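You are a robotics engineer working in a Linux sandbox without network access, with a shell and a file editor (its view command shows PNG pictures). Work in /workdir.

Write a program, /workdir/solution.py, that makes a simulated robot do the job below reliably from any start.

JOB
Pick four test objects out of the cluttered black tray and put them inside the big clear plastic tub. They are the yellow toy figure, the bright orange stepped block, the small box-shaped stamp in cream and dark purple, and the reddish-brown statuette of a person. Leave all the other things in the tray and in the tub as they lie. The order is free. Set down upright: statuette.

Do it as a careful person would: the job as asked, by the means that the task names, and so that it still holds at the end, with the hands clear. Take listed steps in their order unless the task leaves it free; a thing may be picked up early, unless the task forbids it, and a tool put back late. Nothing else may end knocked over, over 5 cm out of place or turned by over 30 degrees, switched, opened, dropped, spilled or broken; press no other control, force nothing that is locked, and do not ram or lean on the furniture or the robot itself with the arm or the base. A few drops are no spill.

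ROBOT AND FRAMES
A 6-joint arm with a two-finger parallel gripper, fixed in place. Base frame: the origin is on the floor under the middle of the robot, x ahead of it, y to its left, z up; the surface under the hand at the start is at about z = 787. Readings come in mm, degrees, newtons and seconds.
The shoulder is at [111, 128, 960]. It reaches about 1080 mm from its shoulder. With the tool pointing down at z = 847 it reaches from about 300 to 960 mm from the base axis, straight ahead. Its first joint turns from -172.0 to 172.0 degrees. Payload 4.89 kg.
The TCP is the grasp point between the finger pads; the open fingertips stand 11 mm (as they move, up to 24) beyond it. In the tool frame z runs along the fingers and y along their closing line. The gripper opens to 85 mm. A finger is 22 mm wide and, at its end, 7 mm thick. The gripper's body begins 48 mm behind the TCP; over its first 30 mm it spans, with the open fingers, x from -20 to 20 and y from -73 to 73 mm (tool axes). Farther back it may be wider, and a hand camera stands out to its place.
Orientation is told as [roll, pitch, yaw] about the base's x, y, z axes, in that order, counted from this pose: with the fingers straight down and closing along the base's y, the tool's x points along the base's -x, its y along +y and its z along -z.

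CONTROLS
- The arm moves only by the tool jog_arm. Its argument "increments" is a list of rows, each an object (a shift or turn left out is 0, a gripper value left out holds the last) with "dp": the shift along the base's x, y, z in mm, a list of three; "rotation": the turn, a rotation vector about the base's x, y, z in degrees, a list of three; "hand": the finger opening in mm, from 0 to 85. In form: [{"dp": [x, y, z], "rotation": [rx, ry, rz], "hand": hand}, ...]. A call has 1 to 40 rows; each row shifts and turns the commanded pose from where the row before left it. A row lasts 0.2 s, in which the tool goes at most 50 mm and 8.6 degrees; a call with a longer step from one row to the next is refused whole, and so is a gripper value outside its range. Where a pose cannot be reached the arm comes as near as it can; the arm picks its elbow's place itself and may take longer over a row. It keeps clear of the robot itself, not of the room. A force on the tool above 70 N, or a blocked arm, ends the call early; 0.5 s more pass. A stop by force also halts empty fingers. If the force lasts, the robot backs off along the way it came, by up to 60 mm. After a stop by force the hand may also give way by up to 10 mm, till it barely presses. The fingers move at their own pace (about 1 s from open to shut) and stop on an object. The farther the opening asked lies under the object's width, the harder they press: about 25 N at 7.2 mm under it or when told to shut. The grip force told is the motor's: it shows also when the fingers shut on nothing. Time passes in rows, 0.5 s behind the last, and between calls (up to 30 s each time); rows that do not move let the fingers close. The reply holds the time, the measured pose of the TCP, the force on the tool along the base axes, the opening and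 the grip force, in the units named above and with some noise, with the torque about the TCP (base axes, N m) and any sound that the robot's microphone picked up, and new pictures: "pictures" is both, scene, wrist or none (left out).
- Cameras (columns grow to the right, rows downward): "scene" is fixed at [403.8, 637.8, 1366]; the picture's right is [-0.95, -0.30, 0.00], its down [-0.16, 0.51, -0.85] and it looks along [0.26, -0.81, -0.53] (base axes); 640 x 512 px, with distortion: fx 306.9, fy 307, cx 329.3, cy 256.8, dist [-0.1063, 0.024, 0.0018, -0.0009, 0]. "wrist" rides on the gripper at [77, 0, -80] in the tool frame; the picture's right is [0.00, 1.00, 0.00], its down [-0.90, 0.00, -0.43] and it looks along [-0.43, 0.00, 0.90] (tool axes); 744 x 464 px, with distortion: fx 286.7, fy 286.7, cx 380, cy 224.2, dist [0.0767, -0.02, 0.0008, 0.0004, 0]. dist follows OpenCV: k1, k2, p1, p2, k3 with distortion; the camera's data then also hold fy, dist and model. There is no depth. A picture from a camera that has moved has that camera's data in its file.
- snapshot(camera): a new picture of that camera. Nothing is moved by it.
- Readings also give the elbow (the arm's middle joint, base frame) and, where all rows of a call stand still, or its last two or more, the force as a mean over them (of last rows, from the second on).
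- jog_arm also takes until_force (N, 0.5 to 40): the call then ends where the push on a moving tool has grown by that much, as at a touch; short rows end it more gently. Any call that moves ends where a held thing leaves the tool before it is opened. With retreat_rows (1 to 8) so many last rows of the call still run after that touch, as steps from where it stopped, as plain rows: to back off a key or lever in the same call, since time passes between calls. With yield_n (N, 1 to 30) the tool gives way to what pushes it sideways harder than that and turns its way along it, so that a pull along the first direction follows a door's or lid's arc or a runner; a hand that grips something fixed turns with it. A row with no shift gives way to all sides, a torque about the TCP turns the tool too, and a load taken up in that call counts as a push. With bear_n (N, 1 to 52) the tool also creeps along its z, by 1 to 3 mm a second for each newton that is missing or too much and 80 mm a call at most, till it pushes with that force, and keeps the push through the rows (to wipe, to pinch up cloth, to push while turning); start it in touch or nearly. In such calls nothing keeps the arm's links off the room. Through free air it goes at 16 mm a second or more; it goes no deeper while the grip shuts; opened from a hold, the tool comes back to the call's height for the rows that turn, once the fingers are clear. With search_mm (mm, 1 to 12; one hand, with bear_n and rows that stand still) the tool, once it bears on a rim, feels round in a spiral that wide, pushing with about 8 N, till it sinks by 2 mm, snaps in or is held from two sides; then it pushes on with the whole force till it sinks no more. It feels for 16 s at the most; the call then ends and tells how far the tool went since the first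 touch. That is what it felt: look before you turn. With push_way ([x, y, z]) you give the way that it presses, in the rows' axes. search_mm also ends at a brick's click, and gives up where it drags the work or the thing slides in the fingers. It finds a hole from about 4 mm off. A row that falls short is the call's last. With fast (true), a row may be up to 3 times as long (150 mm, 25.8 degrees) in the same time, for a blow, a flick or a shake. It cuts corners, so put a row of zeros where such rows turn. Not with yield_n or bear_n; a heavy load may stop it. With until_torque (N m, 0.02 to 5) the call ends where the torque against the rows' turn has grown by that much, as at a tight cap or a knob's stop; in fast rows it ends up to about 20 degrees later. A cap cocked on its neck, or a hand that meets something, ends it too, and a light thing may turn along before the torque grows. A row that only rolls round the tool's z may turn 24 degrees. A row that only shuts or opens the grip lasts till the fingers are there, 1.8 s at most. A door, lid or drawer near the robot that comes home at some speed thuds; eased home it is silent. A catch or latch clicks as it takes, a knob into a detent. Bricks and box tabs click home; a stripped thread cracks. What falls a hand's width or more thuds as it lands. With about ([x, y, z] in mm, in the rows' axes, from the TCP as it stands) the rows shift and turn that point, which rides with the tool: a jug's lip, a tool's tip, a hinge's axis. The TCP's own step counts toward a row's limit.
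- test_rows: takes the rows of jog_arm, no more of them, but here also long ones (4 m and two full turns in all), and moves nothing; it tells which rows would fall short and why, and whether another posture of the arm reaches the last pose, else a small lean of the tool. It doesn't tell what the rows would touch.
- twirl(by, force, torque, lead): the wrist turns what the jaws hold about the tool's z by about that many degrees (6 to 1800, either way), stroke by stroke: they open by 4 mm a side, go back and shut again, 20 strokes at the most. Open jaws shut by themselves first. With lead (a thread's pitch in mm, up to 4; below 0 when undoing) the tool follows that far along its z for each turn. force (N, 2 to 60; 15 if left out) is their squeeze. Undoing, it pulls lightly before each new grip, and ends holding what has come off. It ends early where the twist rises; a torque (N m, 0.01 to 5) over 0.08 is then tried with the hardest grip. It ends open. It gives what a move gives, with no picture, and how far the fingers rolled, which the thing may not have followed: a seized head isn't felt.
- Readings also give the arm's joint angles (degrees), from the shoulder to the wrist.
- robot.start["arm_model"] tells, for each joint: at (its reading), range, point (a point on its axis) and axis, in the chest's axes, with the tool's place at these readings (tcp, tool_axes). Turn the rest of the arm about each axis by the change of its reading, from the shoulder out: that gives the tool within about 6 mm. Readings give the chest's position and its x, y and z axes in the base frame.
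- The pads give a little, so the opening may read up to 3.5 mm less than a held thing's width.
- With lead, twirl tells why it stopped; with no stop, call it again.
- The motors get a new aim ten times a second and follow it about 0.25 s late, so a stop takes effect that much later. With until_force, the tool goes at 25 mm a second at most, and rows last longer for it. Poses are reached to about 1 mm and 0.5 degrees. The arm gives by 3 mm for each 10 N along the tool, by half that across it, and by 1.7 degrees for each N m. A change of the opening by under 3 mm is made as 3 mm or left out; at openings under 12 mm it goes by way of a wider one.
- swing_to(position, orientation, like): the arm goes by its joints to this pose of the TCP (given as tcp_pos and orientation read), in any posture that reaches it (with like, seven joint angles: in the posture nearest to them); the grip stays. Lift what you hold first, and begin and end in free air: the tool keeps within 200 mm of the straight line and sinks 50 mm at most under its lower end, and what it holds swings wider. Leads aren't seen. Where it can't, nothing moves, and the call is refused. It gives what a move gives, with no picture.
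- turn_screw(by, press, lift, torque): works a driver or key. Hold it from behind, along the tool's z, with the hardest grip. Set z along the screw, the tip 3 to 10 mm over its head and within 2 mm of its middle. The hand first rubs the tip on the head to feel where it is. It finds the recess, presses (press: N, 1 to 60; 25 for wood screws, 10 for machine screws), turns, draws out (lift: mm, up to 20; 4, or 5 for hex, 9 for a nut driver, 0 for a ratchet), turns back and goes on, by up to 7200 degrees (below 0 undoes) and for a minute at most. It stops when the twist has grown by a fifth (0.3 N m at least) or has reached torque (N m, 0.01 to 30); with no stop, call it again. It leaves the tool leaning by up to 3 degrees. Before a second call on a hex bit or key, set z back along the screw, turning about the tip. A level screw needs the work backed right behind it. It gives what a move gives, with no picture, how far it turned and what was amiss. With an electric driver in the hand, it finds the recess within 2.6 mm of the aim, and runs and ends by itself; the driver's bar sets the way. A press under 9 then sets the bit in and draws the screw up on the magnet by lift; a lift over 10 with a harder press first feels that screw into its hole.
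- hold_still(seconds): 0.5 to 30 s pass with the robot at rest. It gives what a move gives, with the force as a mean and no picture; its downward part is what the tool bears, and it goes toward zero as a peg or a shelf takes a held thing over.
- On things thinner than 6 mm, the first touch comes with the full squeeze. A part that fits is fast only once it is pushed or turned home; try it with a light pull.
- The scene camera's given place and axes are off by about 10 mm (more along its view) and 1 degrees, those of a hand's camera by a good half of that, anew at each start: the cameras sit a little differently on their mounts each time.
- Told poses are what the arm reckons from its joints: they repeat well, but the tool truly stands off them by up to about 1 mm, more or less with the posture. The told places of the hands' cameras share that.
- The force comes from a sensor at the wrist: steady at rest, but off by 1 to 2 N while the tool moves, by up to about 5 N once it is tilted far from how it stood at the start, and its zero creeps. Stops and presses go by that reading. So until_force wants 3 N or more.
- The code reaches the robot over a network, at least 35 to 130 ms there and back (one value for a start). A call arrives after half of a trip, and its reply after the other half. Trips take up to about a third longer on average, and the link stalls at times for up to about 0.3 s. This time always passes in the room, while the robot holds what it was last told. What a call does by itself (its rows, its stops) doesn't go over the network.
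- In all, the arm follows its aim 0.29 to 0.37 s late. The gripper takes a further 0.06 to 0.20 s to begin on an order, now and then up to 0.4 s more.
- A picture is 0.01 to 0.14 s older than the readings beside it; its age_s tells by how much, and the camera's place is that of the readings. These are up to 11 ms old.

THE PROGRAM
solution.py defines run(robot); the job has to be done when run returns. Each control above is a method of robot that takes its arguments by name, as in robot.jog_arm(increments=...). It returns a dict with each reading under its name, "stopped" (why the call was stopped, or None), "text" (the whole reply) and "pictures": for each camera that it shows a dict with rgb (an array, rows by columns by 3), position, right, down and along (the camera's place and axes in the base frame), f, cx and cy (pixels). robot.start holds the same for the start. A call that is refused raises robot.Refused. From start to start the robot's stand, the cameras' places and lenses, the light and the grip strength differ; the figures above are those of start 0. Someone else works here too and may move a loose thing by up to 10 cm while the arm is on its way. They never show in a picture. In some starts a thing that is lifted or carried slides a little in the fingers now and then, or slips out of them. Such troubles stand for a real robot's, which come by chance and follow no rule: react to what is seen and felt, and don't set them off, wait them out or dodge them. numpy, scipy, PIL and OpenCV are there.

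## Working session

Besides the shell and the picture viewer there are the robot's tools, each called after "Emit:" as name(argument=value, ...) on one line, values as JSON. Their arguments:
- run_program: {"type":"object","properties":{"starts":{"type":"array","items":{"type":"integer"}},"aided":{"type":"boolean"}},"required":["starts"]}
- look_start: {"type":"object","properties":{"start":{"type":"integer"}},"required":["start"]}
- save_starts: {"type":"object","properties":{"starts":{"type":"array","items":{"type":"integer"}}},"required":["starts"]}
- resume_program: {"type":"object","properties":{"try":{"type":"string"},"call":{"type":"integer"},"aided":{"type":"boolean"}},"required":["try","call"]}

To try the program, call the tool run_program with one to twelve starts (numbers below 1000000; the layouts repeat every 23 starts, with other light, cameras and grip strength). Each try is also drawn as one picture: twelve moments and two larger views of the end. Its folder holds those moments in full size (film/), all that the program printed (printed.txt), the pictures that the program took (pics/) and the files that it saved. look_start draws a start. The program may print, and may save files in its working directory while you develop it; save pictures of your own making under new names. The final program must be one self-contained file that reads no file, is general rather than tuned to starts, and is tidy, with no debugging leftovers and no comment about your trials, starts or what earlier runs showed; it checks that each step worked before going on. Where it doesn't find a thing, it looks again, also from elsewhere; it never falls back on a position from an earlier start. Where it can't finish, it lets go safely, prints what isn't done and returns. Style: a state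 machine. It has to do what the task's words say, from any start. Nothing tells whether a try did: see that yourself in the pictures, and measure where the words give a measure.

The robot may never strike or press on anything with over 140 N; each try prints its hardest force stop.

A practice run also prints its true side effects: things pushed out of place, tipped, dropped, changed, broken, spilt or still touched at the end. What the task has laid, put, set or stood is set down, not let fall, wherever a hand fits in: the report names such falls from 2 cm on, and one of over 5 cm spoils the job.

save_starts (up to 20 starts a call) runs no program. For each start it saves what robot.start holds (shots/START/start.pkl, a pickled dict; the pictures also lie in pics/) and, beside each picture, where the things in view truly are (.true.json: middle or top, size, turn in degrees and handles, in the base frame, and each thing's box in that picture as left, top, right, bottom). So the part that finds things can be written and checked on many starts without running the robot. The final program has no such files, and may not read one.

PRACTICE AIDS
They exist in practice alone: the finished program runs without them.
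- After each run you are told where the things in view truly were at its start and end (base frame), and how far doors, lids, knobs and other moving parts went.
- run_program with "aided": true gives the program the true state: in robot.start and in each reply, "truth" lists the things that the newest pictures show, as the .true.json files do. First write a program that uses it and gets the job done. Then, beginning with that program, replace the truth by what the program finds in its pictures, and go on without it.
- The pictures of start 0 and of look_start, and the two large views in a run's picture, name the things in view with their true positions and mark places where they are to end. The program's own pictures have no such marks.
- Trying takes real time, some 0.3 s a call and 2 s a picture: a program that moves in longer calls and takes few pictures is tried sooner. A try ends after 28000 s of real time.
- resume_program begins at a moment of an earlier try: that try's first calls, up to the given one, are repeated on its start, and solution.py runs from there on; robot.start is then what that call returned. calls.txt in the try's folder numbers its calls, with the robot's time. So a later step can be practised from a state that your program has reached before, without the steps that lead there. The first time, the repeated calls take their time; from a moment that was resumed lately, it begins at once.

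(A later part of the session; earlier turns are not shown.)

```bash
cd /workdir && ls runs/021_start1002 && head -150 runs/021_start1002/calls.txt | cut -c1-160
```

```text
calls.txt
film
film.png
pics
printed.txt
solution.py
1 25.4 s jog_arm
2 28.0 s jog_arm
3 30.6 s jog_arm
4 34.1 s jog_arm
5 37.6 s jog_arm
6 41.0 s jog_arm
7 55.0 s jog_arm
8 58.0 s jog_arm
9 62.1 s jog_arm
10 64.5 s jog_arm
11 66.8 s jog_arm
12 74.9 s jog_arm
13 77.6 s jog_arm
14 106.7 s jog_arm
15 109.7 s jog_arm
16 113.8 s jog_arm
17 117.8 s jog_arm
18 143.4 s jog_arm
19 144.7 s jog_arm
20 148.5 s jog_arm
21 150.6 s jog_arm
22 152.0 s jog_arm
23 154.1 s jog_arm
24 160.8 s jog_arm
25 163.1 s jog_arm
26 165.0 s jog_arm
27 166.9 s jog_arm
28 167.9 s jog_arm
29 169.4 s jog_arm
30 170.9 s jog_arm
31 172.1 s jog_arm
32 173.8 s jog_arm
33 177.1 s jog_arm
34 181.1 s jog_arm
35 185.1 s jog_arm
36 190.8 s jog_arm
37 194.8 s jog_arm
38 198.8 s jog_arm
39 202.7 s jog_arm
40 220.7 s jog_arm
41 222.4 s jog_arm
42 226.2 s jog_arm
43 228.2 s jog_arm
44 229.6 s jog_arm
45 231.8 s jog_arm
46 240.6 s jog_arm
47 242.7 s jog_arm
48 244.3 s jog_arm
49 245.4 s jog_arm
50 249.9 s jog_arm
51 252.1 s jog_arm
52 253.0 s jog_arm
53 254.7 s jog_arm
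54 256.4 s jog_arm
55 257.6 s jog_arm
56 263.6 s jog_arm
57 266.6 s jog_arm
58 272.4 s jog_arm
59 276.8 s jog_arm
60 280.0 s jog_arm
61 283.2 s jog_arm
62 289.1 s jog_arm
63 293.5 s jog_arm
64 301.8 s jog_arm
65 303.6 s jog_arm
66 307.2 s jog_arm
67 309.3 s jog_arm
68 310.7 s jog_arm
69 312.4 s jog_arm
70 328.3 s jog_arm
71 336.7 s jog_arm
72 339.0 s jog_arm
73 341.1 s jog_arm
74 344.9 s jog_arm
75 347.0 s jog_arm
76 347.9 s jog_arm
77 349.4 s jog_arm
78 350.9 s jog_arm
79 352.0 s jog_arm
80 360.3 s jog_arm
81 362.2 s jog_arm
82 365.5 s jog_arm
83 369.5 s jog_arm
84 373.5 s jog_arm
85 390.3 s jog_arm
86 391.9 s jog_arm
87 393.2 s jog_arm
88 396.7 s jog_arm
89 398.9 s jog_arm
90 400.2 s jog_arm
91 403.0 s jog_arm
92 416.5 s jog_arm
93 420.2 s jog_arm
94 422.2 s jog_arm
95 423.1 s jog_arm
96 424.6 s jog_arm
97 426.2 s jog_arm
98 434.2 s jog_arm
99 437.2 s jog_arm
100 441.3 s jog_arm
101 445.3 s jog_arm
102 466.3 s jog_arm
103 469.1 s jog_arm
104 470.4 s jog_arm
105 474.0 s jog_arm
106 476.2 s jog_arm
107 477.6 s jog_arm
108 480.5 s jog_arm
109 505.6 s jog_arm
110 508.0 s jog_arm
111 510.0 s jog_arm
112 512.0 s jog_arm
113 514.7 s jog_arm
114 515.8 s jog_arm
115 518.1 s jog_arm
116 519.7 s jog_arm
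117 520.9 s jog_arm
118 523.8 s jog_arm
119 529.9 s jog_arm
120 533.3 s jog_arm
121 537.4 s jog_arm
122 551.2 s jog_arm
123 553.1 s jog_arm
124 556.8 s jog_arm
125 559.0 s jog_arm
126 560.4 s jog_arm
127 562.9 s jog_arm
128 567.6 s jog_arm
129 569.7 s jog_arm
130 572.6 s jog_arm
131 573.5 s jog_arm
132 574.6 s jog_arm
133 576.9 s jog_arm
134 578.5 s jog_arm
135 579.7 s jog_arm
136 582.6 s jog_arm
137 590.2 s jog_arm
138 593.9 s jog_arm
139 597.7 s jog_arm
140 610.1 s jog_arm
141 611.4 s jog_arm
142 615.4 s jog_arm
143 617.6 s jog_arm
144 619.0 s jog_arm
145 621.5 s jog_arm
146 626.8 s jog_arm
147 628.7 s jog_arm
148 631.6 s jog_arm
149 632.6 s jog_arm
150 633.7 s jog_arm
```

```bash
cd /workdir && cat src/g_job.py
```

```text
# ---------------------------------------------------------------- the job

# x, y, z, pitch and yaw of the tool for a look over the whole table
OVERVIEW = [(600, -300, 1130, 0, 0), (600, 0, 1150, 20, 0), (650, 300, 1100, -15, 0),
            (740, 330, 1080, 0, -70), (760, 0, 1080, 15, 0), (720, -380, 1080, 0, 60)]
# the camera's place and what it looks at, from the middle of the tub's floor
TUB_VIEWS = [((-270, 130, 300), (-140, 0, 0)), ((-30, 200, 320), (-70, 0, 0)), ((50, 0, 320), (-20, -30, 0)),
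             ((-30, -210, 300), (-60, -40, 0)), ((-150, -90, 300), (-150, -60, 0)), ((-270, -130, 300), (-140, -40, 0)),
             ((-160, 150, 300), (-160, 110, 0))]
# the camera's place, from a thing
CLOSE_VIEWS = [(0, -140, 220), (-140, 0, 220), (0, 140, 220), (60, 0, 225)]
PATIENCE = 30        # visits to one state for one thing


class Job:
    """The state machine: each state is a method that returns the next one."""

    def __init__(self, robot):
        self.arm = Arm(robot)
        self.camera = Camera(robot.start['pictures']['wrist'], self.arm.at)
        self.world = World()
        self.tub, self.tray = self.world.tub, self.world.tray
        for thing in self.world.things:
            thing.pinches = Pinches(thing)
        self.queue, self.done = list(self.world.things), []
        self.visits = collections.Counter()
        self.thing = None                       # the thing that is being worked on
        self.guesses = []                       # the places at which to look for it
        self.floor = self.berth = None          # where it is to be set down
        self.later = []                         # the berths that are kept free for the things after it
        self.backdrop = {}                      # for each thing, the votes that other things draw
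        self.unmoved = 0                        # close looks in a row that found it as it was
        self.searches = self.faults = 0
        self.holding = self.tub_known = self.table_known = False

    def run(self):
        state = self.survey
        while state:
            self.visits[self.thing, state] += 1
            if self.visits[self.thing, state] > PATIENCE and state in (self.inspect, self.aim):
                state = self.let_go if self.holding else self.give_up
            try:
                state = state()
            except Exception as fault:      # no fault may leave a thing hanging in the hand
                print(f'The step "{state.__name__}" failed: {fault}')
                state = self.after_fault()
        self.report()

    def after_fault(self):
        """Lets go safely and begins the thing anew; after several faults the job ends."""
        self.faults += 1
        if self.faults > 5:
            return None
        if self.holding:
            return self.let_go
        return self.choose if self.faults < 4 and self.thing else self.finish

    def report(self):
        """Prints what isn't done."""
        for thing in self.world.things:
            if thing not in self.done:
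                inside = thing.pose is not None and self.tub.heights is not None and self.in_order(thing)
                print(f'Not done: the {thing.name} ' + ('lies in the tub, but could not be set down anew.'
                                                        if inside else 'does not lie properly in the tub.'))

    # ------------------------------------------------------------ moving and looking

    def travel(self, goal, hand=None, picture=False):
        """Rises and goes to above the goal, clear of everything; tells whether it got there."""
        gone, load = ([self.thing], carried(self.thing, self.berth.grasp.hold)) if self.holding else ([], None)
        gap = self.arm.gap if hand is None else max(hand, self.arm.gap)
        _, route = Planner(self.arm, self.world, gone).route(self.arm.at, goal, gap, load)
        if route[0, 2, 3] > self.arm.at[2, 3] + 10 and not self.arm.follow(route[:1], 25 if self.holding else 45):
            return False
        return self.arm.follow(route[1:], 30 if self.holding else 48, hand, picture)

    def view(self, shaded=False):
        return View(self.camera, self.arm.picture(), self.arm.gap, shaded)

    def overview(self, variant):
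        """Views of the whole table; each variant looks from other places."""
        views = []
        for x, y, z, pitch, yaw in OVERVIEW:
            place = [x - 110 * variant, y * (1 + variant / 6), z]
            tool = pose(yawed(yaw + 35 * variant) @ turn([0, pitch, 0]) @ DOWN, place)
            if self.arm.reaches(tool):
                if self.tub.heights is None:
                    self.arm.follow([tool], hand=OPEN, picture=True)
                else:
                    self.travel(tool, OPEN, picture=True)
                views.append(self.view())
        return views

    def look(self, sights):
        """Views for pairs of the camera's place and its target."""
        views = []
        for eye, target in sights:
            tool = self.arm.viewpoint(self.camera.mount, eye, target, TABLE + self.tub.top + 42)
            if tool is not None:
                self.travel(tool, OPEN, picture=True)
                views.append(self.view())
        return views

    def look_round(self, middle, turned=0):
        offsets = CLOSE_VIEWS @ yawed(turned).T
        if norm(middle + offsets[-1] - spot(self.arm.at)) < norm(middle + offsets[0] - spot(self.arm.at)):
            offsets = offsets[::-1]
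        return self.look([(middle + offset, middle) for offset in offsets])

    def look_into_tub(self):
        outward = self.tub.pose @ pose(yawed(180 * (self.tub.pose[0, 0] < 0)), [0, 0, 0])
        return self.look([placed(outward, np.array(sight)) for sight in TUB_VIEWS])

    def map_tub(self, views):
        self.tub.track(views)
        self.world.sense_floor(views[:len(TUB_VIEWS)], self.tub.depth > 3, TABLE + self.tub.floor)
        self.tub_known = True

    def locate(self, thing, views, near, radius):
        """Finds the thing's pose within the radius; tells whether the views show it there."""
        volume = votes(thing, views) * (norm(ROOM[..., :2] - near[:2]) < radius)
        fits = [fit(thing, views, peak) for peak in peaks(volume, 1 + (radius > 100))]
        if thing.pose is not None:
            fits.append(refine(thing, views, thing.pose[None]))
        fits = [at for at in fits if convincing(thing, views, at)]
        if fits:
            at = sided(thing, views, likeliest(thing, views, np.array(fits)))
            thing.pose = seated(thing, views, at, self.world.ground()[cells(thing.centre(at))])
        forget(views)
        return bool(fits)

    def in_order(self, thing):
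        """Whether the thing is inside the tub, with a proper side up."""
        points = placed(thing.pose, thing.points)
        return (self.tub.inside(points).min() > -25 and thing.centre()[2] < TABLE + self.tub.top - 20
                and angle(thing.pose[2, :3], thing.ends).min() < (12 if thing.upright else 40))

    def still_holds(self):
        """Lets the fingers come to rest; if the thing is leaving them, the hand rises so as not to press on it."""
        arm, gap = self.arm, self.berth.grasp.width
        for _ in range(4):
            if arm.reply['stopped'] or abs(arm.gap - gap) > 3:
                rise, gap = 20 * (arm.gap < gap - 10), arm.gap
                arm.follow([shifted(arm.at, rise * UP)], 20, hand=0)
        self.holding = arm.gap > 5
        return self.holding

    def feel_hold(self):
        """Sees how the thing sits in the hand and notes that in the berth."""
        grasp = self.berth.grasp
        hold = in_hand(self.thing, self.view(shaded=True), self.arm.at, grasp)
        width = grasp.width if abs(self.arm.gap - grasp.width) < 4 else self.arm.gap + 1
        self.berth = self.berth._replace(grasp=grasp._replace(tool=self.arm.at, hold=hold, width=width))

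    def withdraw(self):
        self.arm.follow([backed(self.arm.at, 45)], 12)

    # ------------------------------------------------------------ where to put a thing

    def choose_berth(self, grasps):
        """A berth in the tub; or on the table if the thing is better taken anew from there."""
        self.berth, self.later = None, []
        if grasps:
            self.berth_in_tub(grasps)
            if self.berth is None or self.berth.merit < -40:
                self.berth_on_table(grasps)

    def berth_in_tub(self, grasps):
        planner, outside = Planner(self.arm, self.world, [self.thing]), (TABLE + self.tub.top) * (self.tub.depth < -30)
        self.floor = Floor(planner, self.tub.depth > 0, TABLE + self.tub.floor, 4, outside)
        choices = [self.floor.berths(self.thing, grasps, self.thing.ends)]
        if choices[0]:
            for k, other in enumerate(self.queue[1:], 2):
                if other.pose is not None:
                    likely = Planner(self.arm, self.world, self.queue[:k]).grasps(other, other.pose, 40)
                    choices.append(self.floor.berths(other, likely, other.ends))
            self.berth, self.later = self.floor.pack([berths for berths in choices if berths])

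    def berth_on_table(self, grasps):
        thing, radius = self.thing, norm(MAP - self.arm.base[:2])
        sideways = np.abs((MAP - spot(self.tub.pose)[:2]) @ self.tub.pose[:2, 1])
        area = (self.tub.depth < -90) & (sideways < 150) & (self.tray.depth < -170) & (radius > 380) & (radius < 650)
        if not self.table_known and not self.holding:
            self.world.sense_floor(self.look_round(at_level(MAP[area].mean(0), TABLE + 60)), area, TABLE)
            self.table_known = True
        floor = Floor(Planner(self.arm, self.world, [thing]), area, TABLE, 14)
        options = [(up, 50 + 40 * sum(angle(up, stop) < 10 for stop in thing.stops)) for up in thing.rests]
        if self.holding:
            options.append((-grasps[0].hold[:3, 2], 150))
        best = self.berth.merit if self.berth else -np.inf if self.holding else -290
        for up, handicap in options:
            for merit, berth in floor.stopovers(thing, grasps, up):
                if merit - handicap > best:
                    best, self.floor, self.berth, self.later = merit - handicap, floor, berth, []

    # ------------------------------------------------------------ states

    def survey(self):
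        """Finds the tub, the tray and the four things, and maps what lies in the tub."""
        views = [self.view()]
        for variant in range(3):
            views += self.overview(variant)
            self.camera.whiten(views)
            self.camera.calibrate(views)
            if self.tub.search(views) and self.tray.search(views):
                break
        else:
            print('The tub and the tray were not both found.')
            return self.finish
        self.tub.stand()
        self.tray.stand()
        forget(views, everything=True)
        close = self.look_into_tub()
        self.camera.calibrate(views + close)
        self.tray.track(views)
        for thing in self.queue:
            in_tub = votes(thing, close) * (self.tub.inside(ROOM) > 0) * (ROOM[..., 2] < TABLE + self.tub.top / 2)
            thing.lookalikes = ROOM[in_tub > max(0.06, 0.3 * in_tub.max())]
            self.backdrop[thing] = votes(thing, views)
            for peak in peaks(self.backdrop[thing] * (self.tray.inside(ROOM) > -10), 1):
                nearest = sorted(views, key=lambda view: norm(spot(view.eye) - peak))[:4]
                thing.pose = fit(thing, nearest, peak)
                self.backdrop[thing] *= norm(ROOM[..., :2] - peak[:2]) > thing.radius + 25
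                forget(views)
        forget(views, everything=True)
        self.map_tub(close)
        return self.choose

    def choose(self):
        """Turns to the next thing."""
        if not self.queue:
            return self.review
        self.thing, self.searches = self.queue[0], 0
        self.guesses = [] if self.thing.pose is None else [self.thing.centre()]
        return self.inspect

    def search(self):
        """Looks over the whole table for a thing that isn't where it was expected."""
        if self.searches == 3:
            return self.give_up
        volume = votes(self.thing, self.overview(self.searches))
        distrust = 0.75 * (2 - self.searches)
        self.guesses = peaks(volume - distrust * ndimage.maximum_filter(self.backdrop[self.thing], 3), 3)
        self.searches += 1
        return self.inspect

    def inspect(self):
        """Takes a close look at the thing, at the other things near it and at what else is in the way."""
        if not self.guesses:
            self.thing.pose = None
            return self.search
        thing, guess, before = self.thing, self.guesses.pop(0), self.thing.pose
        views = self.look_round(guess, 25 * (self.visits[thing, self.inspect] % 3 - 1))
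        if len(views) < 3 or not self.locate(thing, views, guess, 220):
            return self.inspect
        self.guesses, self.searches = [thing.centre()], 0
        self.unmoved = self.unmoved + 1 if before is not None and thing.moved(before, thing.pose) < 4 else 0
        if norm(thing.centre() - guess) > 70:
            return self.inspect
        for other in self.world.placed_things([thing]):
            if norm(other.centre() - thing.centre()) < 170:
                self.locate(other, views, other.centre(), 100)
        self.world.sense_clutter(views, thing.centre())
        return self.plan

    def plan(self):
        """Chooses a grasp and a berth."""
        if not self.tub_known:
            self.map_tub(self.look_into_tub())
        self.choose_berth(Planner(self.arm, self.world, [self.thing]).grasps(self.thing, self.thing.pose))
        return self.approach if self.berth and self.berth.grasp.merit > -45 else self.drag

    def drag(self):
        """Slides a hemmed-in thing to where the fingers fit round it."""
        arm, least = self.arm, self.berth.grasp.merit + 25 if self.berth else -np.inf
        drag = self.visits[self.thing, self.drag] < 8 and Planner(arm, self.world, [self.thing]).drag(self.thing, least)
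        if not drag:
            return self.approach if self.berth else self.put_off
        tool, shift = drag
        above = shifted(tool, 30 * UP)
        if self.travel(above, 0) and arm.follow([above], 20):
            arm.follow([shifted(tool, -12 * UP)], 3, until_force=4)
            if arm.reply['stopped'] and arm.at[2, 3] < tool[2, 3] + 10:
                arm.follow([shifted(arm.at, shift)], 6, bear_n=6, push_way=[0, 0, -1])
            arm.follow([shifted(arm.at, 30 * UP)], 12)
        return self.inspect

    def approach(self):
        """Brings the open fingers round the thing, as long as it stays where it was."""
        thing, grasp = self.thing, self.berth.grasp
        above = backed(grasp.tool, 55)
        if not (self.travel(above, grasp.opening) and self.arm.follow([above], 20, picture=True)):
            thing.pinches.doubt(grasp, 15)
            return self.inspect
        wary = self.unmoved < 3
        if wary and displacement(thing, self.view(shaded=True)) > 5:
            return self.inspect
        free = self.arm.follow([grasp.tool], 5, picture=True, until_force=4)
        moved = wary and displacement(thing, self.view(shaded=True)) > 6
        if not moved and (free or norm(spot(self.arm.at) - spot(grasp.tool)) < 4):
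            return self.grip
        if not moved:
            thing.pinches.doubt(grasp, 15)
        self.arm.follow([above], 12)
        return self.inspect

    def grip(self):
        """Shuts the fingers; they have to stop at the thing's width."""
        grasp = self.berth.grasp
        self.arm.grip(0)
        if not -7 < self.arm.gap - grasp.width < 7:
            self.arm.grip(grasp.opening)
            self.withdraw()
            self.thing.pinches.doubt(grasp, 15)
            return self.inspect
        self.holding, self.unmoved = True, 0
        hold = inverse(self.thing.pose) @ self.arm.at
        self.berth = self.berth._replace(grasp=grasp._replace(tool=self.arm.at, hold=hold))
        return self.lift

    def lift(self):
        """Raises the thing, slowly at first, till it is clear of all else."""
        _, route = self.floor.way_to(self.berth)
        if self.arm.follow([shifted(self.arm.at, 24 * UP)], 8):
            self.arm.follow(route[:1], 20, picture=True)
        return self.aim

    def aim(self):
        """Suits the berth to how the thing sits in the hand now."""
        if not self.still_holds():
            return self.recover
        expected = self.berth.merit
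        self.feel_hold()
        if self.floor.merits(self.thing, self.berth.pose[None], self.berth.grasp)[0] < expected - 2:
            self.berth = self.floor.adjusted(self.berth, self.later)
        if self.berth.merit < expected - 25:
            self.choose_berth([self.berth.grasp])
        if self.berth is None:
            return self.let_go
        goal = self.berth.pose @ self.berth.grasp.hold
        swing = norm(turn_vector(axes(goal) @ axes(self.arm.at).T))
        return self.set_down if norm((spot(goal) - spot(self.arm.at))[:2]) < 30 and swing < 20 else self.carry

    def carry(self):
        """Brings the thing above its berth."""
        if not self.travel(self.berth.pose @ self.berth.grasp.hold, picture=True) and self.still_holds():
            self.thing.blocked.append(self.berth.pose)
        return self.aim

    def set_down(self):
        """Lowers the thing till the floor bears it; if something else is in the way, it aims anew."""
        thing, arm, goal = self.thing, self.arm, self.berth.pose @ self.berth.grasp.hold
        if self.travel(goal) and arm.follow([shifted(goal, 16 * UP)], 5, until_force=4):
            arm.follow([shifted(goal, -14 * UP)], 3, until_force=4)
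        if not self.still_holds():
            return self.recover
        if abs(arm.at[2, 3] - goal[2, 3]) > 4:
            self.feel_hold()
        at = arm.at @ inverse(self.berth.grasp.hold)
        height = placed(at, thing.skin)[:, 2].min() - self.floor.z
        askew = angle(at[2, :3], self.berth.pose[2, :3])
        highest, steepest = (6, 12) if thing.upright else (min(9 + 5 * len(thing.blocked), 18), 35)
        if height < highest and askew < steepest:
            return self.release
        if max(height, arm.at[2, 3] - goal[2, 3]) >= 6:
            thing.blocked.append(self.berth.pose)
            self.tub_known = False
        self.travel(arm.at, picture=True)
        return self.aim

    def release(self):
        """Opens the fingers a little and draws them back."""
        self.thing.pose = self.arm.at @ inverse(self.berth.grasp.hold)
        self.arm.grip(min(max(self.berth.grasp.width, self.arm.gap) + RELEASE, OPEN))
        self.holding = False
        self.withdraw()
        self.guesses = [self.thing.centre()]
        if self.tub.inside(self.thing.centre()) > 0:
            return self.verify
        self.thing.stops.append(self.thing.pose[2, :3])
        return self.inspect

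    def let_go(self):
        """There is no berth for the held thing: lowers it where it is till it is borne, and opens the hand."""
        self.arm.follow([pose(axes(self.arm.at), at_level(spot(self.arm.at)[:2], TABLE))], 5, until_force=4)
        self.arm.grip(min(self.arm.gap + RELEASE, OPEN))
        self.holding, self.tub_known = False, False
        self.thing.pose, self.guesses = None, [spot(self.arm.at)]
        self.withdraw()
        return self.inspect

    def verify(self):
        """Looks whether the thing rests properly in the tub."""
        thing = self.thing
        views = self.look_round(thing.centre())
        if not (self.locate(thing, views, thing.centre(), 100) and self.in_order(thing)):
            return self.inspect
        self.done.append(self.queue.pop(0))
        return self.choose

    def recover(self):
        """The thing has left the fingers: it is to be found and taken again, from wherever it lies."""
        fell_from = self.thing.centre(self.arm.at @ inverse(self.berth.grasp.hold))
        self.thing.pinches.doubt(self.berth.grasp, 2)
        self.thing.pose, self.thing.stops = None, []
        self.tub_known &= self.tub.inside(fell_from) < -80
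        self.arm.follow([shifted(self.arm.at, 40 * UP)], 20)
        self.guesses = [at_level(fell_from[:2], TABLE + 35)]
        return self.inspect

    def put_off(self):
        """No plan was found: looks once more, then lets the other things go first, then takes any side up."""
        thing, count = self.thing, self.visits[self.thing, self.put_off]
        if count > 4:
            return self.give_up
        if count == 2:
            self.queue.append(self.queue.pop(0))
            return self.choose
        if count == 4 and not thing.upright:
            thing.ends = thing.rests
        self.tub_known = False
        return self.inspect

    def give_up(self):
        """Leaves the thing undone."""
        self.queue.pop(0)
        return self.choose

    def review(self):
        """A last look at all that was set down; what has been disturbed is done again."""
        self.thing = None
        if self.done:
            views = self.look_into_tub()
            self.map_tub(views)
            for thing in self.done[:]:
                nearest = sorted(views, key=lambda view: norm(spot(view.eye) - thing.centre()))[:4]
                if not (self.locate(thing, nearest, thing.centre(), 100) and self.in_order(thing)):
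                    close = self.look_round(thing.centre())
                    if not (self.locate(thing, close, thing.centre(), 100) and self.in_order(thing)):
                        self.done.remove(thing)
                        self.queue.append(thing)
        return self.choose if self.queue else self.finish

    def finish(self):
        """Takes the hand out of the way."""
        if self.tub.heights is not None:
            self.travel(pose(DOWN, OVERVIEW[1][:3]))


def run(robot):
    Job(robot).run()
```

```bash
cd /workdir && cat src/f_plan.py; cat dev/wrap.py
```

```text
# ---------------------------------------------------------------- planning

def hand_points(gap):
    """Points on the fingers, the palm, the gripper's body and the camera, in the tool's frame."""
    points = []
    for half, outline in finger_parts(gap):
        rim = np.linspace(outline, np.roll(outline, 1, 0), 4, endpoint=False).reshape(-1, 2)
        points += [np.insert(rim, 0, x, 1) for x in (-half, half)] + [np.insert(outline, 0, 0, 1)]
    points.append(lattice([-18, -6, 6, 18], [-20, -10, 0, 10, 20], [-48]).reshape(-1, 3))
    around = yawed(np.arange(0, 360, 24))[:, 0]
    points += [radius * around + z * UP for radius, z in ((38, -60), (38, -85), (40, -110), (45, -140), (45, -175))]
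    cube = lattice(*[[-1, 0, 1]] * 3).reshape(-1, 3)
    return np.vstack(points + [22 * cube + (77, 0, -81), 16 * cube[::2] + (-48, 0, -115)])


STEEPEST = 68.0      # the most that the tool leans
BARRED = 1e5         # the cost of a pose on a route that the arm can't take
RELEASE = 10.0       # how much wider than a thing the fingers open to let go of it
HANDS = np.float32([hand_points(gap) for gap in range(0, 88, 2)])


def hand(gaps):
    return HANDS[np.rint(np.clip(gaps, 0, OPEN) / 2).astype(int)]


def settable(thing, holds, widths, up):
    """Whether the thing, held so, can lie on a floor with this side up: the hand comes from above, and the
    fingertips stay off the floor."""
    rise = up @ axes(holds)
    tips = (spot(holds) @ up + fingertip(widths) * rise[..., 2] - 11 * np.abs(rise[..., 0])
            - (widths / 2 + 8) * np.abs(rise[..., 1]))
    return (rise[..., 2] < -np.cos(np.radians(STEEPEST))) & (tips > np.min(thing.points @ up) + 3)


def pinches_along(thing, frame):
    """The firm pinches with the tool's axes along this frame of the thing: rows of the TCP, the middle of the
    pressed patch, the width, and how far the thing may slide before it is lost."""
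    local = thing.skin @ frame
    corner = local.min(0) - (10, 0, 36)
    index = np.rint((local - corner) / 2).astype(int)
    faces = np.full((2, index[:, 0].max() + 6, index[:, 2].max() + 18), -999, np.float32)
    for face, side in zip(faces, (1, -1)):
        np.maximum.at(face, (index[:, 0], index[:, 2]), side * local[:, 1])
    pads = np.lib.stride_tricks.sliding_window_view(faces[..., :-2], (11, 19), (1, 2))[:, ::2]
    touch = pads.max((3, 4))
    patch = (pads >= touch[..., None, None] - 1.5).all(0)[..., 2:-2, :-2]
    swept = ndimage.maximum_filter1d(np.maximum.accumulate(faces, 2), 15, 1)[:, 5:-5:2, 20:]
    width = touch.sum(0)
    i, j = np.nonzero((patch.sum((2, 3)) >= 6) & (width > 8) & (width < 76) & (swept.sum(0) < width + 3))
    patch, width = patch[i, j], width[i, j]
    tips = np.stack([corner[0] + 4 * i + 10, (touch[0] - touch[1])[i, j] / 2, corner[2] + 2 * j + 36], 1)
    pad = lattice(np.arange(-6, 7, 2), [0], np.arange(-36, -3, 2))[:, 0]
    middles = tips + np.einsum('nuw,uwc->nc', patch, pad) / patch.sum((1, 2))[:, None]
    tcps = tips - np.multiply.outer(fingertip(width), UP)
    free = thing.distance((hand(width + 10) + tcps[:, None] + 2 * UP) @ frame.T).min(1) > 2
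    return np.c_[tcps @ frame.T, middles @ frame.T, width, 36 - 2 * patch.any(1).argmax(1)][free]


class Pinches:
    """All the ways in which the fingers can take a thing, in its own frame."""

    def __init__(self, thing):
        y = np.eye(3)[1]
        frames = np.vstack([turn(shortest_turn(y, axis)) @ turn(np.outer(np.arange(0, 360, 15), y))
                            for axis in thing.pinch_axes])
        found = [pinches_along(thing, frame) for frame in frames]
        ways = np.repeat(np.arange(len(frames)), [len(rows) for rows in found])
        ways, rows = np.r_[ways, ways + len(frames)], np.vstack(found * 2)
        self.holds = pose(np.vstack([frames, frames @ yawed(180)])[ways], rows[:, :3])
        self.patches, self.widths, self.depths = rows[:, 3:6], rows[:, 6], rows[:, 7]
        self.kinds = 64 * ways + sum(settable(thing, self.holds, self.widths, up) * 2 ** k
                                     for k, up in enumerate(thing.rests))
        self.doubts = 14.0 * (np.abs(self.holds[:, :3, 1]).max(1) < 0.99)

    def doubt(self, grasp, amount):
        """Makes this grasp and those like it less welcome."""
        apart = norm(spot(self.holds) - spot(grasp.hold)) / 20 + angle(self.holds[:, :3, 2], grasp.hold[:3, 2]) / 50
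        alike = np.abs(self.holds[:, :3, 1] @ grasp.hold[:3, 1]) > 0.9
        self.doubts += amount * alike * np.maximum(1 - apart, 0)


Grasp = collections.namedtuple('Grasp', 'merit tool hold patch width opening')
Berth = collections.namedtuple('Berth', 'merit thing grasp pose')


def clearance(space, poses, points):
    """The least room round the points at each of the poses."""
    room = np.zeros(len(poses))
    for first in range(0, len(poses), 400):
        some = slice(first, first + 400)
        room[some] = space(placed(np.float32(poses[some]), points[some] if points.ndim == 3 else points)).min(1)
    return room


def lack(room, wanted):
    return np.maximum(wanted - room, 0)


def tightness(room):
    return 0.6 * lack(room, 11) + 1.5 * lack(room, 3) + 10 * lack(room, -3)


class Planner:
    """Finds routes and grasps in the world as it stands, without the things that are gone."""

    def __init__(self, arm, world, gone=()):
        self.arm, self.firm, self.loose = arm, world.firm(gone), world.loose()
        in_tray = world.tray.depth > 0
        heights = np.max([self.firm, self.loose, np.where(in_tray, TABLE + world.tray.top + 12, TABLE + 15)], 0)
        self.ceiling = cv2.dilate(np.float32(heights), disc(12)) + 32
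        ball = 82 ** 2 - np.sum(lattice(*[4 * CELL * np.arange(-10, 11)] * 2) ** 2, -1)
        self.over_wrist = ndimage.grey_dilation(ndimage.maximum_filter(heights, 4)[2::4, 2::4], footprint=ball > 0,
                                                structure=np.sqrt(np.abs(ball)))
        awkward = in_tray | (norm(MAP - arm.base[:2]) < 400)
        self.delicate = cv2.dilate(np.float32(awkward + 2 * (world.contents > 0) * (world.tub.depth > 0)), disc(20))

    def feasible(self, tools, spare=0):
        """Whether the arm reaches the poses with its wrist clear of the room."""
        joints = self.arm.posture(tools)[4]
        rows, columns = cells(joints)
        return self.arm.reaches(tools, spare) & np.all(joints[..., 2] > self.over_wrist[rows // 4, columns // 4], 0)

    def route(self, start, end, gap, load=None):
        """The cost and the poses of a way from above start to above end, with the load's points in the
        tool's frame. It keeps low and carries nothing over other things where it needn't."""
        a, b = self.arm.coordinates(start), self.arm.coordinates(end)
        count = int(max(norm(b[:2] - a[:2]) / (45 if load is None else 24), norm(b[3:] - a[3:]) / 7)) + 3
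        t = np.linspace(0, 1, count)[:, None]
        line = a + t * (b - a)
        bends = lattice(*[np.arange(-4, 5)] * 2).reshape(-1, 2) * min(110, norm(b[:2] - a[:2]) / 4)
        aside = bends @ (3 * t * (1 - t) * np.c_[1 - t, t]).T
        tools = pose(turn(line[:, 3:] * (1, 1, 0)) @ yawed(line[:, 5]) @ DOWN,
                     line[:, :3] + aside[..., None] * unit(np.cross((b - a)[:3], UP)))
        points = placed(np.float32(tools), hand(gap) if load is None else np.vstack([hand(gap), load]))
        need = spot(tools)[..., 2] + np.max(self.ceiling[cells(points)] - points[..., 2], -1)
        steps = norm(np.diff(spot(tools)[..., :2], axis=1, prepend=spot(tools)[:, :1, :2]))
        run = np.cumsum(steps, 1)
        slack = 0.8 * np.maximum(np.abs(run[:, None] - run[..., None]) - 30, 0)
        spot(tools)[..., 2] = np.maximum(spot(tools)[..., 2], np.max(need[:, None] - slack, -1))
        cost = run[:, -1] + np.abs(np.diff(spot(tools)[..., 2], axis=1)).sum(1) / 2 + norm(b[3:] - a[3:]) / 2
        if load is not None:
            cost += 4 * np.sum(self.delicate[cells(points[..., -len(load):, :])].mean(-1) * steps, 1)
        cost += BARRED * np.sum(~self.feasible(tools), 1)
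        return cost.min(), tools[cost.argmin()]

    def grasps(self, thing, at, steepest=STEEPEST):
        """The best grasp of each kind on the thing at this pose, best first."""
        pinches = thing.pinches
        tools = at @ pinches.holds
        levers = norm(((pinches.patches - thing.middle) @ axes(at).T)[:, :2])
        merits = pinches.depths - lack(pinches.depths, 18) - 0.4 * levers - 0.12 * lean(tools) - pinches.doubts
        used = np.flatnonzero((lean(tools) < steepest) & settable(thing, pinches.holds, pinches.widths, at[2, :3]))
        used = used[self.feasible(tools[used], 4) & self.feasible(shifted(tools[used], 110 * UP))]
        tools, merits, widths = tools[used], merits[used], pinches.widths[used]
        part = window(spot(at), 230)
        firm, loose = Space(self.firm, part), Space(self.loose, part)

        def trouble(poses, gaps):
            room = clearance(firm, poses, hand(gaps))
            return (np.where(room < 2, np.inf, 2.5 * lack(room, 6))
                    + 2 * lack(clearance(loose, poses, hand(gaps)), 5))

        openings = np.minimum(widths + [[20], [14], [10]], OPEN)
        troubles = np.array([np.max([trouble(backed(tools, back), gaps) for back in (0, 14, 28, 45)], 0)
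                             + 0.4 * lack(gaps - widths, 20) for gaps in openings])
        merits = merits - np.maximum(troubles.min(0), trouble(tools, widths))
        order = np.argsort(-merits)[:np.isfinite(merits).sum()]
        order = order[np.sort(np.unique(pinches.kinds[used][order], return_index=True)[1])]
        return [Grasp(merits[k], tools[k], pinches.holds[used[k]], pinches.patches[used[k]], widths[k],
                      openings[troubles[:, k].argmin(), k]) for k in order]

    def drag(self, thing, least):
        """For a thing that is hemmed in: where the shut fingertips press on it, and the shift after which
        there is a grasp of more than the least merit; None if there is no such shift."""
        points, centre = placed(thing.pose, thing.skin), thing.centre()
        top = points[np.argmax(points[:, 2] - 0.4 * norm((points - centre)[:, :2]))]
        space = Space(np.maximum(self.firm, self.loose), window(centre, 330))
        leans = turn(np.multiply.outer([0, 18, 35], yawed(np.arange(0, 360, 45))[:, 0]))
        rotations = (leans[:, :, None] @ yawed(np.arange(0, 360, 30)) @ DOWN).reshape(-1, 3, 3)
        tips = hand(0) @ rotations.swapaxes(1, 2)
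        tools = pose(rotations, at_level(top[:2] - fingertip(0) * rotations[:, :2, 2], 0))
        spot(tools)[:, 2] = top[2] - tips[..., 2].min(1)
        found = []
        for shift in np.multiply.outer([20, 35, 60, 90], yawed(np.arange(0, 360, 20))[:, 0]).reshape(-1, 3):
            steps = np.outer(np.linspace(0, 1, 6), shift)
            room = clearance(space, shifted(thing.pose, steps + 8 * UP), thing.points[:400])
            if room.min() >= min(room[0], 0) - 4:
                path = shifted(tools, np.vstack([steps, 50 * UP])[:, None])
                hand_room = clearance(space, path.reshape(-1, 4, 4), hand(0)).reshape(path.shape[:2]).min(0)
                usable = (hand_room > 2) & self.feasible(path, 4).all(0)
                grasps = self.grasps(thing, shifted(thing.pose, shift)) if usable.any() else []
                if grasps and grasps[0].merit > least:
                    merits = np.where(usable, -tightness(hand_room) - 0.3 * lean(tools), -np.inf)
                    merit = grasps[0].merit + merits.max() - tightness(room[1:]).mean() - norm(shift) / 20
                    found.append((merit, tools[merits.argmax()], shift))
        return max(found, key=lambda drag: drag[0])[1:] if found else None


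def needs(berth):
    """The points that the thing and the hand take up at a berth."""
    fingers = hand(berth.grasp.width + RELEASE)
    return np.vstack([placed(berth.pose, berth.thing.points[:150]),
                      placed(berth.pose @ berth.grasp.hold, fingers[fingers[:, 2] > -100])])


def clash(thing, poses, later):
    """How much the thing at each of the poses is in the way of the later berths."""
    total = np.zeros(len(poses))
    for berth in later:
        near = norm(spot(poses) - spot(berth.pose)) < thing.radius + 100
        total[near] += np.minimum(tightness(clearance(thing.distance, inverse(poses[near]), needs(berth)) - 2), 80)
    return total


class Floor:
    """A level floor on which things are to be set down; fence holds further heights to keep the hand above."""

    def __init__(self, planner, area, z, stride, fence=0):
        self.planner, self.z = planner, z
        self.space = Space(np.maximum(np.maximum(planner.firm, planner.loose), fence), window(MAP[area], 150))
        spots = MAP[::stride, ::stride][area[::stride, ::stride]]
        self.spots = spots[(self.space(at_level(spots, z + 8)) > 12) & (norm(spots - planner.arm.base[:2]) < 1060)]

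    def room(self, thing, poses, count):
        return clearance(self.space, shifted(poses, 8 * UP), thing.points[:count])

    def resting(self, thing, up):
        """The thing's free poses with this side up."""
        rotations = yawed(np.arange(0, 360, 10)) @ turn(shortest_turn(up, UP))
        poses = pose(rotations[:, None], at_level(self.spots, self.z - np.min(thing.skin @ up))).reshape(-1, 4, 4)
        for count in (12, 60):
            poses = poses[self.room(thing, poses, count) > -2]
        return poses

    def merits(self, thing, poses, grasp):
        tools, merits = poses @ grasp.hold, np.full(len(poses), -np.inf)
        used = self.planner.feasible(tools, 5)
        used[used] = self.planner.feasible(shifted(tools[used], 70 * UP))
        poses, tools, fingers = poses[used], tools[used], hand(grasp.width + RELEASE)
        hand_room = np.minimum(clearance(self.space, tools, fingers),
                               clearance(self.space, backed(tools, 25), fingers[::2]))
        merits[used] = (grasp.merit - tightness(self.room(thing, poses, 300)) - tightness(hand_room)
                        - 0.15 * lean(tools) - norm(spot(tools) - spot(grasp.tool)) / 150
                        - np.maximum(norm(spot(tools) - self.planner.arm.base) - 800, 0) / 25
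                        - sum(3 * lack(thing.moved(at, poses), 20) for at in thing.blocked))
        return merits

    def berths(self, thing, grasps, ups):
        """The best berths that differ in place or turn, best first."""
        found = {}
        for up in ups:
            fitting = sorted((grasp for grasp in grasps if settable(thing, grasp.hold, grasp.width, up)),
                             key=lambda grasp: 0.25 * angle(grasp.hold[:3, 2], -up) - grasp.merit)[:6]
            poses = self.resting(thing, up) if fitting else None
            for grasp in fitting:
                merits = self.merits(thing, poses, grasp)
                for k in np.flatnonzero(merits > grasp.merit - 90):
                    heading = np.arctan2(*(axes(poses[k]) @ grasp.hold[:3, 1])[:2]) % np.pi
                    key = (*spot(poses[k])[:2] // 24, heading // 0.53)
                    if key not in found or found[key].merit < merits[k]:
                        found[key] = Berth(merits[k], thing, grasp, poses[k])
        return sorted(found.values(), key=lambda berth: -berth.merit)[:150]

    def adjusted(self, berth, later):
        """The berth moved to where it has the most room."""
        def merits(poses):
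            return self.merits(berth.thing, poses, berth.grasp) - clash(berth.thing, poses, later)

        poses, _ = climb(merits, berth.pose[None], [[5], [4], [4]] * LEVEL, 8, 40)
        return berth._replace(merit=self.merits(berth.thing, poses, berth.grasp)[0], pose=poses[0])

    def way_to(self, berth):
        grasp = berth.grasp
        return self.planner.route(grasp.tool, berth.pose @ grasp.hold, grasp.width, carried(berth.thing, grasp.hold))

    def stopovers(self, thing, grasps, up):
        """Berths with this side up from which the thing can be taken on, each with the merit of both steps."""
        amiss = angle(thing.rests[:, None], thing.ends).min(1)
        onward = amiss < max(angle(up, thing.ends).min() - 30, 1)
        berths, found = self.berths(thing, grasps, [up]), []
        while berths and len(found) < 5:
            berth = berths[0]
            if self.way_to(berth)[0] < BARRED:
                sequels = [grasp.merit - 0.7 * angle(grasp.hold[:3, 2], -rest) - 0.5 * degrees
                           for grasp in self.planner.grasps(thing, berth.pose)
                           for rest, degrees in zip(thing.rests[onward], amiss[onward])
                           if settable(thing, grasp.hold, grasp.width, rest)]
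                found.append((berth.merit + max(sequels, default=-300), berth))
            berths = [other for other in berths if norm(turn_vector(axes(other.pose) @ axes(berth.pose).T)) > 35]
        return found

    def pack(self, choices):
        """From lists of berths for things that follow each other, the first thing's berth that suits all best,
        and those that it leaves to the others; None if it has none."""
        sets, totals = np.zeros((1, 0), int), np.zeros(1)
        for k, berths in enumerate(choices):
            sums = totals[:, None] + [berth.merit for berth in berths]
            for j, earlier in enumerate(choices[:k]):
                poses = np.array([berth.pose for berth in earlier])
                sums -= np.array([clash(earlier[0].thing, poses, [berth]) for berth in berths]).T[sets[:, j]]
            best = np.argsort(-sums, None)[:8000]
            sets, totals = np.c_[sets[best // len(berths)], best % len(berths)], sums.ravel()[best]
        found = []
        for k in np.sort(np.unique(sets[:, 0], return_index=True)[1]):
            first, *later = [berths[i] for berths, i in zip(choices, sets[k])]
            rest = totals[k] - first.merit + clash(first.thing, first.pose[None], later)[0]
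            first = self.adjusted(first, later)
            rest -= clash(first.thing, first.pose[None], later)[0]
            cost = self.way_to(first)[0]
            if cost < BARRED:
                found.append((first.merit + rest - cost / 150, first, later))
            if len(found) == 8:
                break
        return max(found, key=lambda plan: plan[0])[1:] if found else (None, [])


def carried(thing, hold):
    return placed(inverse(hold), thing.points[:120])


# ==== development wrapper ====
import pickle, time, traceback, resource, builtins
np.set_printoptions(precision=1, suppress=True, linewidth=200)
_NAMES = {'orange': 'printed step block', 'yellow': 'toy figure', 'cream': 'self-inking stamp', 'reddish-brown': 'printed statuette'}
_S = dict(log=None, truth={}, replies=[], job=None, pics=0, events=[])
import os
_INJECT = None
_ONLY = None
_RNG = np.random.default_rng(int(''.join(filter(str.isdigit, os.getcwd().split('/')[-1])) or 0)); _S['drops'] = {}
def _log(*a): builtins.print(*a, file=_S['log'], flush=True)
def _vec(T): return np.r_[spot(T), turn_vector(axes(T))].round(1)
def _true(th):
    t = _S['truth'].get(_NAMES[th.name.split()[0]])
    return t and (t['centre'], t['yaw'], t['tilt'])
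class _Robot:
    def __init__(s, r):
        s.r, s.start, s.Refused = r, r.start, r.Refused
        if 'wrist' not in s.start['pictures']: s.start = dict(r.start, **r.jog_arm(increments=STILL * 2, pictures='wrist'))
        s.keep(s.start, None)
    def keep(s, reply, k):
        for t in reply.get('truth', []):
            if 'size' in t: _S['truth'][t['name']] = t
        r = dict(reply); r['pictures'] = {c: {a: b for a, b in p.items() if a != 'rgb'} for c, p in reply['pictures'].items()}
        _S['replies'].append((k, r))
        if reply.get('stopped'): _log('     stop', len(_S['replies']) - 1, reply['stopped'][:70], reply['tcp_pos'], reply['contact_force'], 'gap', reply['finger_gap'])
        if 'thud' in reply.get('text', ''): _log('     THUD')
    def jog_arm(s, **k):
        job, rows = _S['job'], k['increments']
        if _INJECT and job and job.holding and _S['state'] == 'carry' and len(rows) > 8 and 'until_force' not in k:
            n = _S['drops'][job.thing.name] = _S['drops'].get(job.thing.name, 0) + 1
            if _RNG.random() < (_INJECT[job.world.things.index(job.thing)] if n == 1 else 0.1):
                i = _RNG.integers(max(len(rows) - 8, 0) if len(_INJECT) > 4 else 0, len(rows) - 3); rows = [dict(r) for r in rows[:i + 3]]; rows[i]['hand'] = min(85, job.arm.gap + 14)
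                s.keep(s.r.jog_arm(increments=rows), k); r = dict(s.r.jog_arm(increments=[{'hand': 0}] + STILL * 2))
                r['stopped'] = 'PRACTICE DROP'; _S['events'].append('DROP'); s.keep(r, k); return r
        r = s.r.jog_arm(**k); s.keep(r, k); return r
def _state(name):
    f = getattr(Job, name)
    def g(self):
        a = self.arm; _S['job'], _S['state'] = self, name
        if name == 'survey' and _ONLY: self.queue = [self.world.things[k] for k in _ONLY]
        _log(f"{name:9s} {self.thing.name[-9:] if self.thing else ''} call {len(_S['replies']) - 1} t {a.reply['clock']} cpu {time.process_time():.0f} mem {resource.getrusage(0).ru_maxrss >> 10}", a.coordinates(a.at).round(), 'gap', a.gap)
        _S['events'].append(name[:4] if name not in ('choose', 'aim', 'lift', 'carry', 'release', 'grip', 'plan', 'approach') else '')
        t0 = time.process_time(); n = f(self)
        if name == 'drag': _log('     drag ->', n.__name__, f'{time.process_time() - t0:.0f}s')
        if name in ('plan', 'aim') and self.berth:
            b = self.berth; g_ = b.grasp
            _log(f'     grasp {g_.merit:.0f}', a.coordinates(g_.tool).round(), 'hold', _vec(g_.hold), f'w {g_.width:.0f} o {g_.opening:.0f} berth {b.merit:.0f}', a.coordinates(b.pose @ g_.hold).round(),
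                 'room', self.floor.room(b.thing, b.pose[None], 900), clearance(self.floor.space, (b.pose @ g_.hold)[None], hand(g_.width + RELEASE)))
            if name == 'aim': _log('     held', _vec(a.at @ inverse(g_.hold)), 'true', _true(b.thing))
        if name == 'plan': pickle.dump(dict(firm=np.int16(self.world.firm()), loose=np.int16(self.world.loose()), poses=[t.pose for t in self.world.things], bins=[self.tub.pose, self.tray.pose], error=self.camera.error, balance=self.camera.balance), open(f"w{len(_S['replies']) - 1}.pkl", 'wb'))
        if name == 'survey':
            _log('     bins', _vec(self.tub.pose), _vec(self.tray.pose), 'cam', _vec(self.camera.error))
            for t in self.world.things: _log('     rough', t.name[-9:], t.pose is not None and _vec(t.pose), _true(t))
        return n
    g.__name__ = name; setattr(Job, name, g)
for _n in [n for n in 'survey choose search inspect plan approach grip drag lift aim carry let_go set_down release verify recover put_off give_up review finish'.split() if hasattr(Job, n)]: _state(_n)
_conv, _disp, _loc = convincing, displacement, Job.locate
def convincing(thing, views, at):
    ok = _conv(thing, views, at); score = agreement(thing, views, at[None], 1200, 1, spot(at))[0]; _log(f'       fit {thing.name[-9:]} score {score:.2f} purity {purity(thing, views, at):.2f}', _vec(at), ok); return ok
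def displacement(thing, view):
    d = _disp(thing, view); _log(f'     displacement {d:.1f} purity {purity(thing, [view], thing.pose):.2f}', _true(thing)); return d
def _locate(self, thing, *a):
    ok = _loc(self, thing, *a); _log('     located', ok, thing.name[-9:], thing.pose is not None and _vec(thing.pose), 'true', _true(thing)); return ok
Job.locate = _locate
_run = run
def run(robot):
    _S['log'] = open('log.txt', 'w')
    try: _run(_Robot(robot))
    except Exception:
        _log(traceback.format_exc()); print('EXC', traceback.format_exc()[-300:])
    pickle.dump(_S['replies'], open('replies.pkl', 'wb'))
    print(' '.join(e for e in _S['events'] if e))
```

```bash
cd /workdir && ls runs/021_start1002/pics | grep png | wc -l; ls runs/021_start1002/pics | grep png | tr '\n' ' ' | cut -c1-3000; sed -n 150,400p runs/021_start1002/calls.txt | awk '{printf "%s:%s ", $1,$2}' | cut -c1-2500
```

```text
188
000_scene.png 000_wrist.png 001_wrist.png 003_wrist.png 004_wrist.png 006_wrist.png 007_wrist.png 009_wrist.png 010_wrist.png 012_wrist.png 013_wrist.png 015_wrist.png 016_wrist.png 017_wrist.png 019_wrist.png 020_wrist.png 022_wrist.png 023_wrist.png 025_wrist.png 028_wrist.png 029_wrist.png 033_wrist.png 034_wrist.png 044_wrist.png 045_wrist.png 046_wrist.png 048_wrist.png 049_wrist.png 051_wrist.png 052_wrist.png 053_wrist.png 057_wrist.png 058_wrist.png 061_wrist.png 064_wrist.png 074_wrist.png 075_wrist.png 076_wrist.png 078_wrist.png 079_wrist.png 080_wrist.png 081_wrist.png 083_wrist.png 085_wrist.png 086_wrist.png 090_wrist.png 094_wrist.png 104_wrist.png 105_wrist.png 107_wrist.png 108_wrist.png 112_wrist.png 113_wrist.png 116_wrist.png 124_wrist.png 125_wrist.png 126_wrist.png 128_wrist.png 132_wrist.png 133_wrist.png 136_wrist.png 139_wrist.png 143_wrist.png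 147_wrist.png 148_wrist.png 149_wrist.png 151_wrist.png 153_wrist.png 154_wrist.png 157_wrist.png 163_wrist.png 167_wrist.png 168_wrist.png 169_wrist.png 171_wrist.png 173_wrist.png 174_wrist.png 177_wrist.png 183_wrist.png 187_wrist.png 188_wrist.png 189_wrist.png 190_wrist.png 193_wrist.png 194_wrist.png 197_wrist.png 198_wrist.png 202_wrist.png 203_wrist.png 204_wrist.png 205_wrist.png 206_wrist.png 208_wrist.png 209_wrist.png 210_wrist.png 211_wrist.png 212_wrist.png 213_wrist.png 214_wrist.png 215_wrist.png 216_wrist.png 218_wrist.png 219_wrist.png 220_wrist.png 221_wrist.png 222_wrist.png 225_wrist.png 226_wrist.png 229_wrist.png 230_wrist.png 238_wrist.png 239_wrist.png 240_wrist.png 242_wrist.png 245_wrist.png 246_wrist.png 250_wrist.png 253_wrist.png 254_wrist.png 255_wrist.png 256_wrist.png 257_wrist.png 258_wrist.png 259_wrist.png 260_wrist.png 263_wrist.png 264_wrist.png 267_wrist.png 268_wrist.png 276_wrist.png 277_wrist.png 278_wrist.png 279_wrist.png 282_wrist.png 283_wrist.png 286_wrist.png 287_wrist.png 295_wrist.png 296_wrist.png 297_wrist.png 298_wrist.png 302_wrist.png 303_wrist.png 306_wrist.png 314_wrist.png 315_wrist.png 316_wrist.png 317_wrist.png 321_wrist.png 322_wrist.png 325_wrist.png 326_wrist.png 334_wrist.png 335_wrist.png 337_wrist.png 338_wrist.png 340_wrist.png 341_wrist.png 342_wrist.png 343_wrist.png 345_wrist.png 346_wrist.png 349_wrist.png 350_wrist.png 359_wrist.png 360_wrist.png 361_wrist.png 362_wrist.png 363_wrist.png 364_wrist.png 365_wrist.png 366_wrist.png 368_wrist.png 369_wrist.png 372_wrist.png 374_wrist.png 379_wrist.png 383_wrist.png 384_wrist.png 385_wrist.png 386_wrist.png 387_wrist.png 388_wrist.png 389_wrist.png 390_wrist.png 391_wrist.png 392_wrist.png 393_wrist.png 
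150:633.7 151:635.6 152:637.1 153:638.4 154:641.3 155:648.4 156:651.8 157:655.8 158:669.5 159:671.2 160:675.0 161:677.0 162:678.4 163:680.9 164:683.6 165:684.5 166:685.4 167:686.6 168:693.2 169:696.4 170:700.5 171:704.5 172:709.3 173:716.5 174:719.7 175:723.8 176:731.7 177:734.7 178:738.8 179:741.2 180:743.4 181:751.5 182:754.1 183:767.1 184:770.2 185:774.2 186:778.2 187:796.5 188:797.8 189:801.6 190:803.6 191:805.0 192:806.5 193:814.1 194:816.0 195:820.7 196:822.6 197:823.8 198:825.5 199:827.1 200:828.5 201:835.2 202:838.2 203:842.3 204:846.3 205:875.6 206:879.6 207:880.9 208:884.5 209:886.6 210:888.0 211:889.4 212:890.4 213:891.7 214:896.9 215:900.1 216:904.1 217:908.2 218:912.4 219:916.4 220:920.4 221:924.2 222:939.1 223:941.1 224:944.8 225:947.0 226:948.3 227:950.8 228:954.5 229:956.4 230:958.5 231:960.6 232:961.5 233:963.2 234:964.8 235:966.2 236:968.1 237:975.1 238:978.8 239:982.8 240:1001.3 241:1003.2 242:1007.0 243:1009.1 244:1010.5 245:1012.2 246:1016.5 247:1018.5 248:1020.6 249:1022.6 250:1023.5 251:1025.0 252:1026.6 253:1028.0 254:1034.3 255:1037.5 256:1041.5 257:1045.6 258:1060.6 259:1065.7 260:1067.0 261:1070.9 262:1073.0 263:1074.4 264:1076.7 265:1090.3 266:1092.4 267:1094.4 268:1095.3 269:1097.1 270:1098.6 271:1099.6 272:1107.1 273:1110.3 274:1114.4 275:1118.4 276:1133.5 277:1136.7 278:1138.2 279:1141.8 280:1144.0 281:1145.3 282:1147.9 283:1154.7 284:1156.2 285:1162.5 286:1164.8 287:1165.7 288:1167.2 289:1168.7 290:1170.2 291:1175.3 292:1177.3 293:1182.1 294:1184.6 295:1196.2 296:1197.5 297:1200.9 298:1205.0 299:1208.8 300:1220.7 301:1222.3 302:1226.0 303:1228.1 304:1229.5 305:1231.6 306:1239.2 307:1240.9 308:1247.5 309:1249.5 310:1250.5 311:1252.2 312:1253.7 313:1254.9 314:1257.8 315:1261.2 316:1265.3 317:1270.3 318:1276.8 319:1280.8 320:1286.7 321:1288.7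 322:1296.6 323:1297.9 324:1301.6 325:1303.8 326:1305.2 327:1307.3 328:1316.4 329:1318.5 330:1321.3 331:1323.0 332:1323.9 333:1325.0 334:1327.1 335:1328.6 336:1329.6 337:1331.6 338:1335.2 339:1339.2 340:1343.3 341:1349.7 342:1352.8 343:1356.8 344:1359.2 345:1361.4 346:1369.5 347:1372.2 348:1391.0 
```

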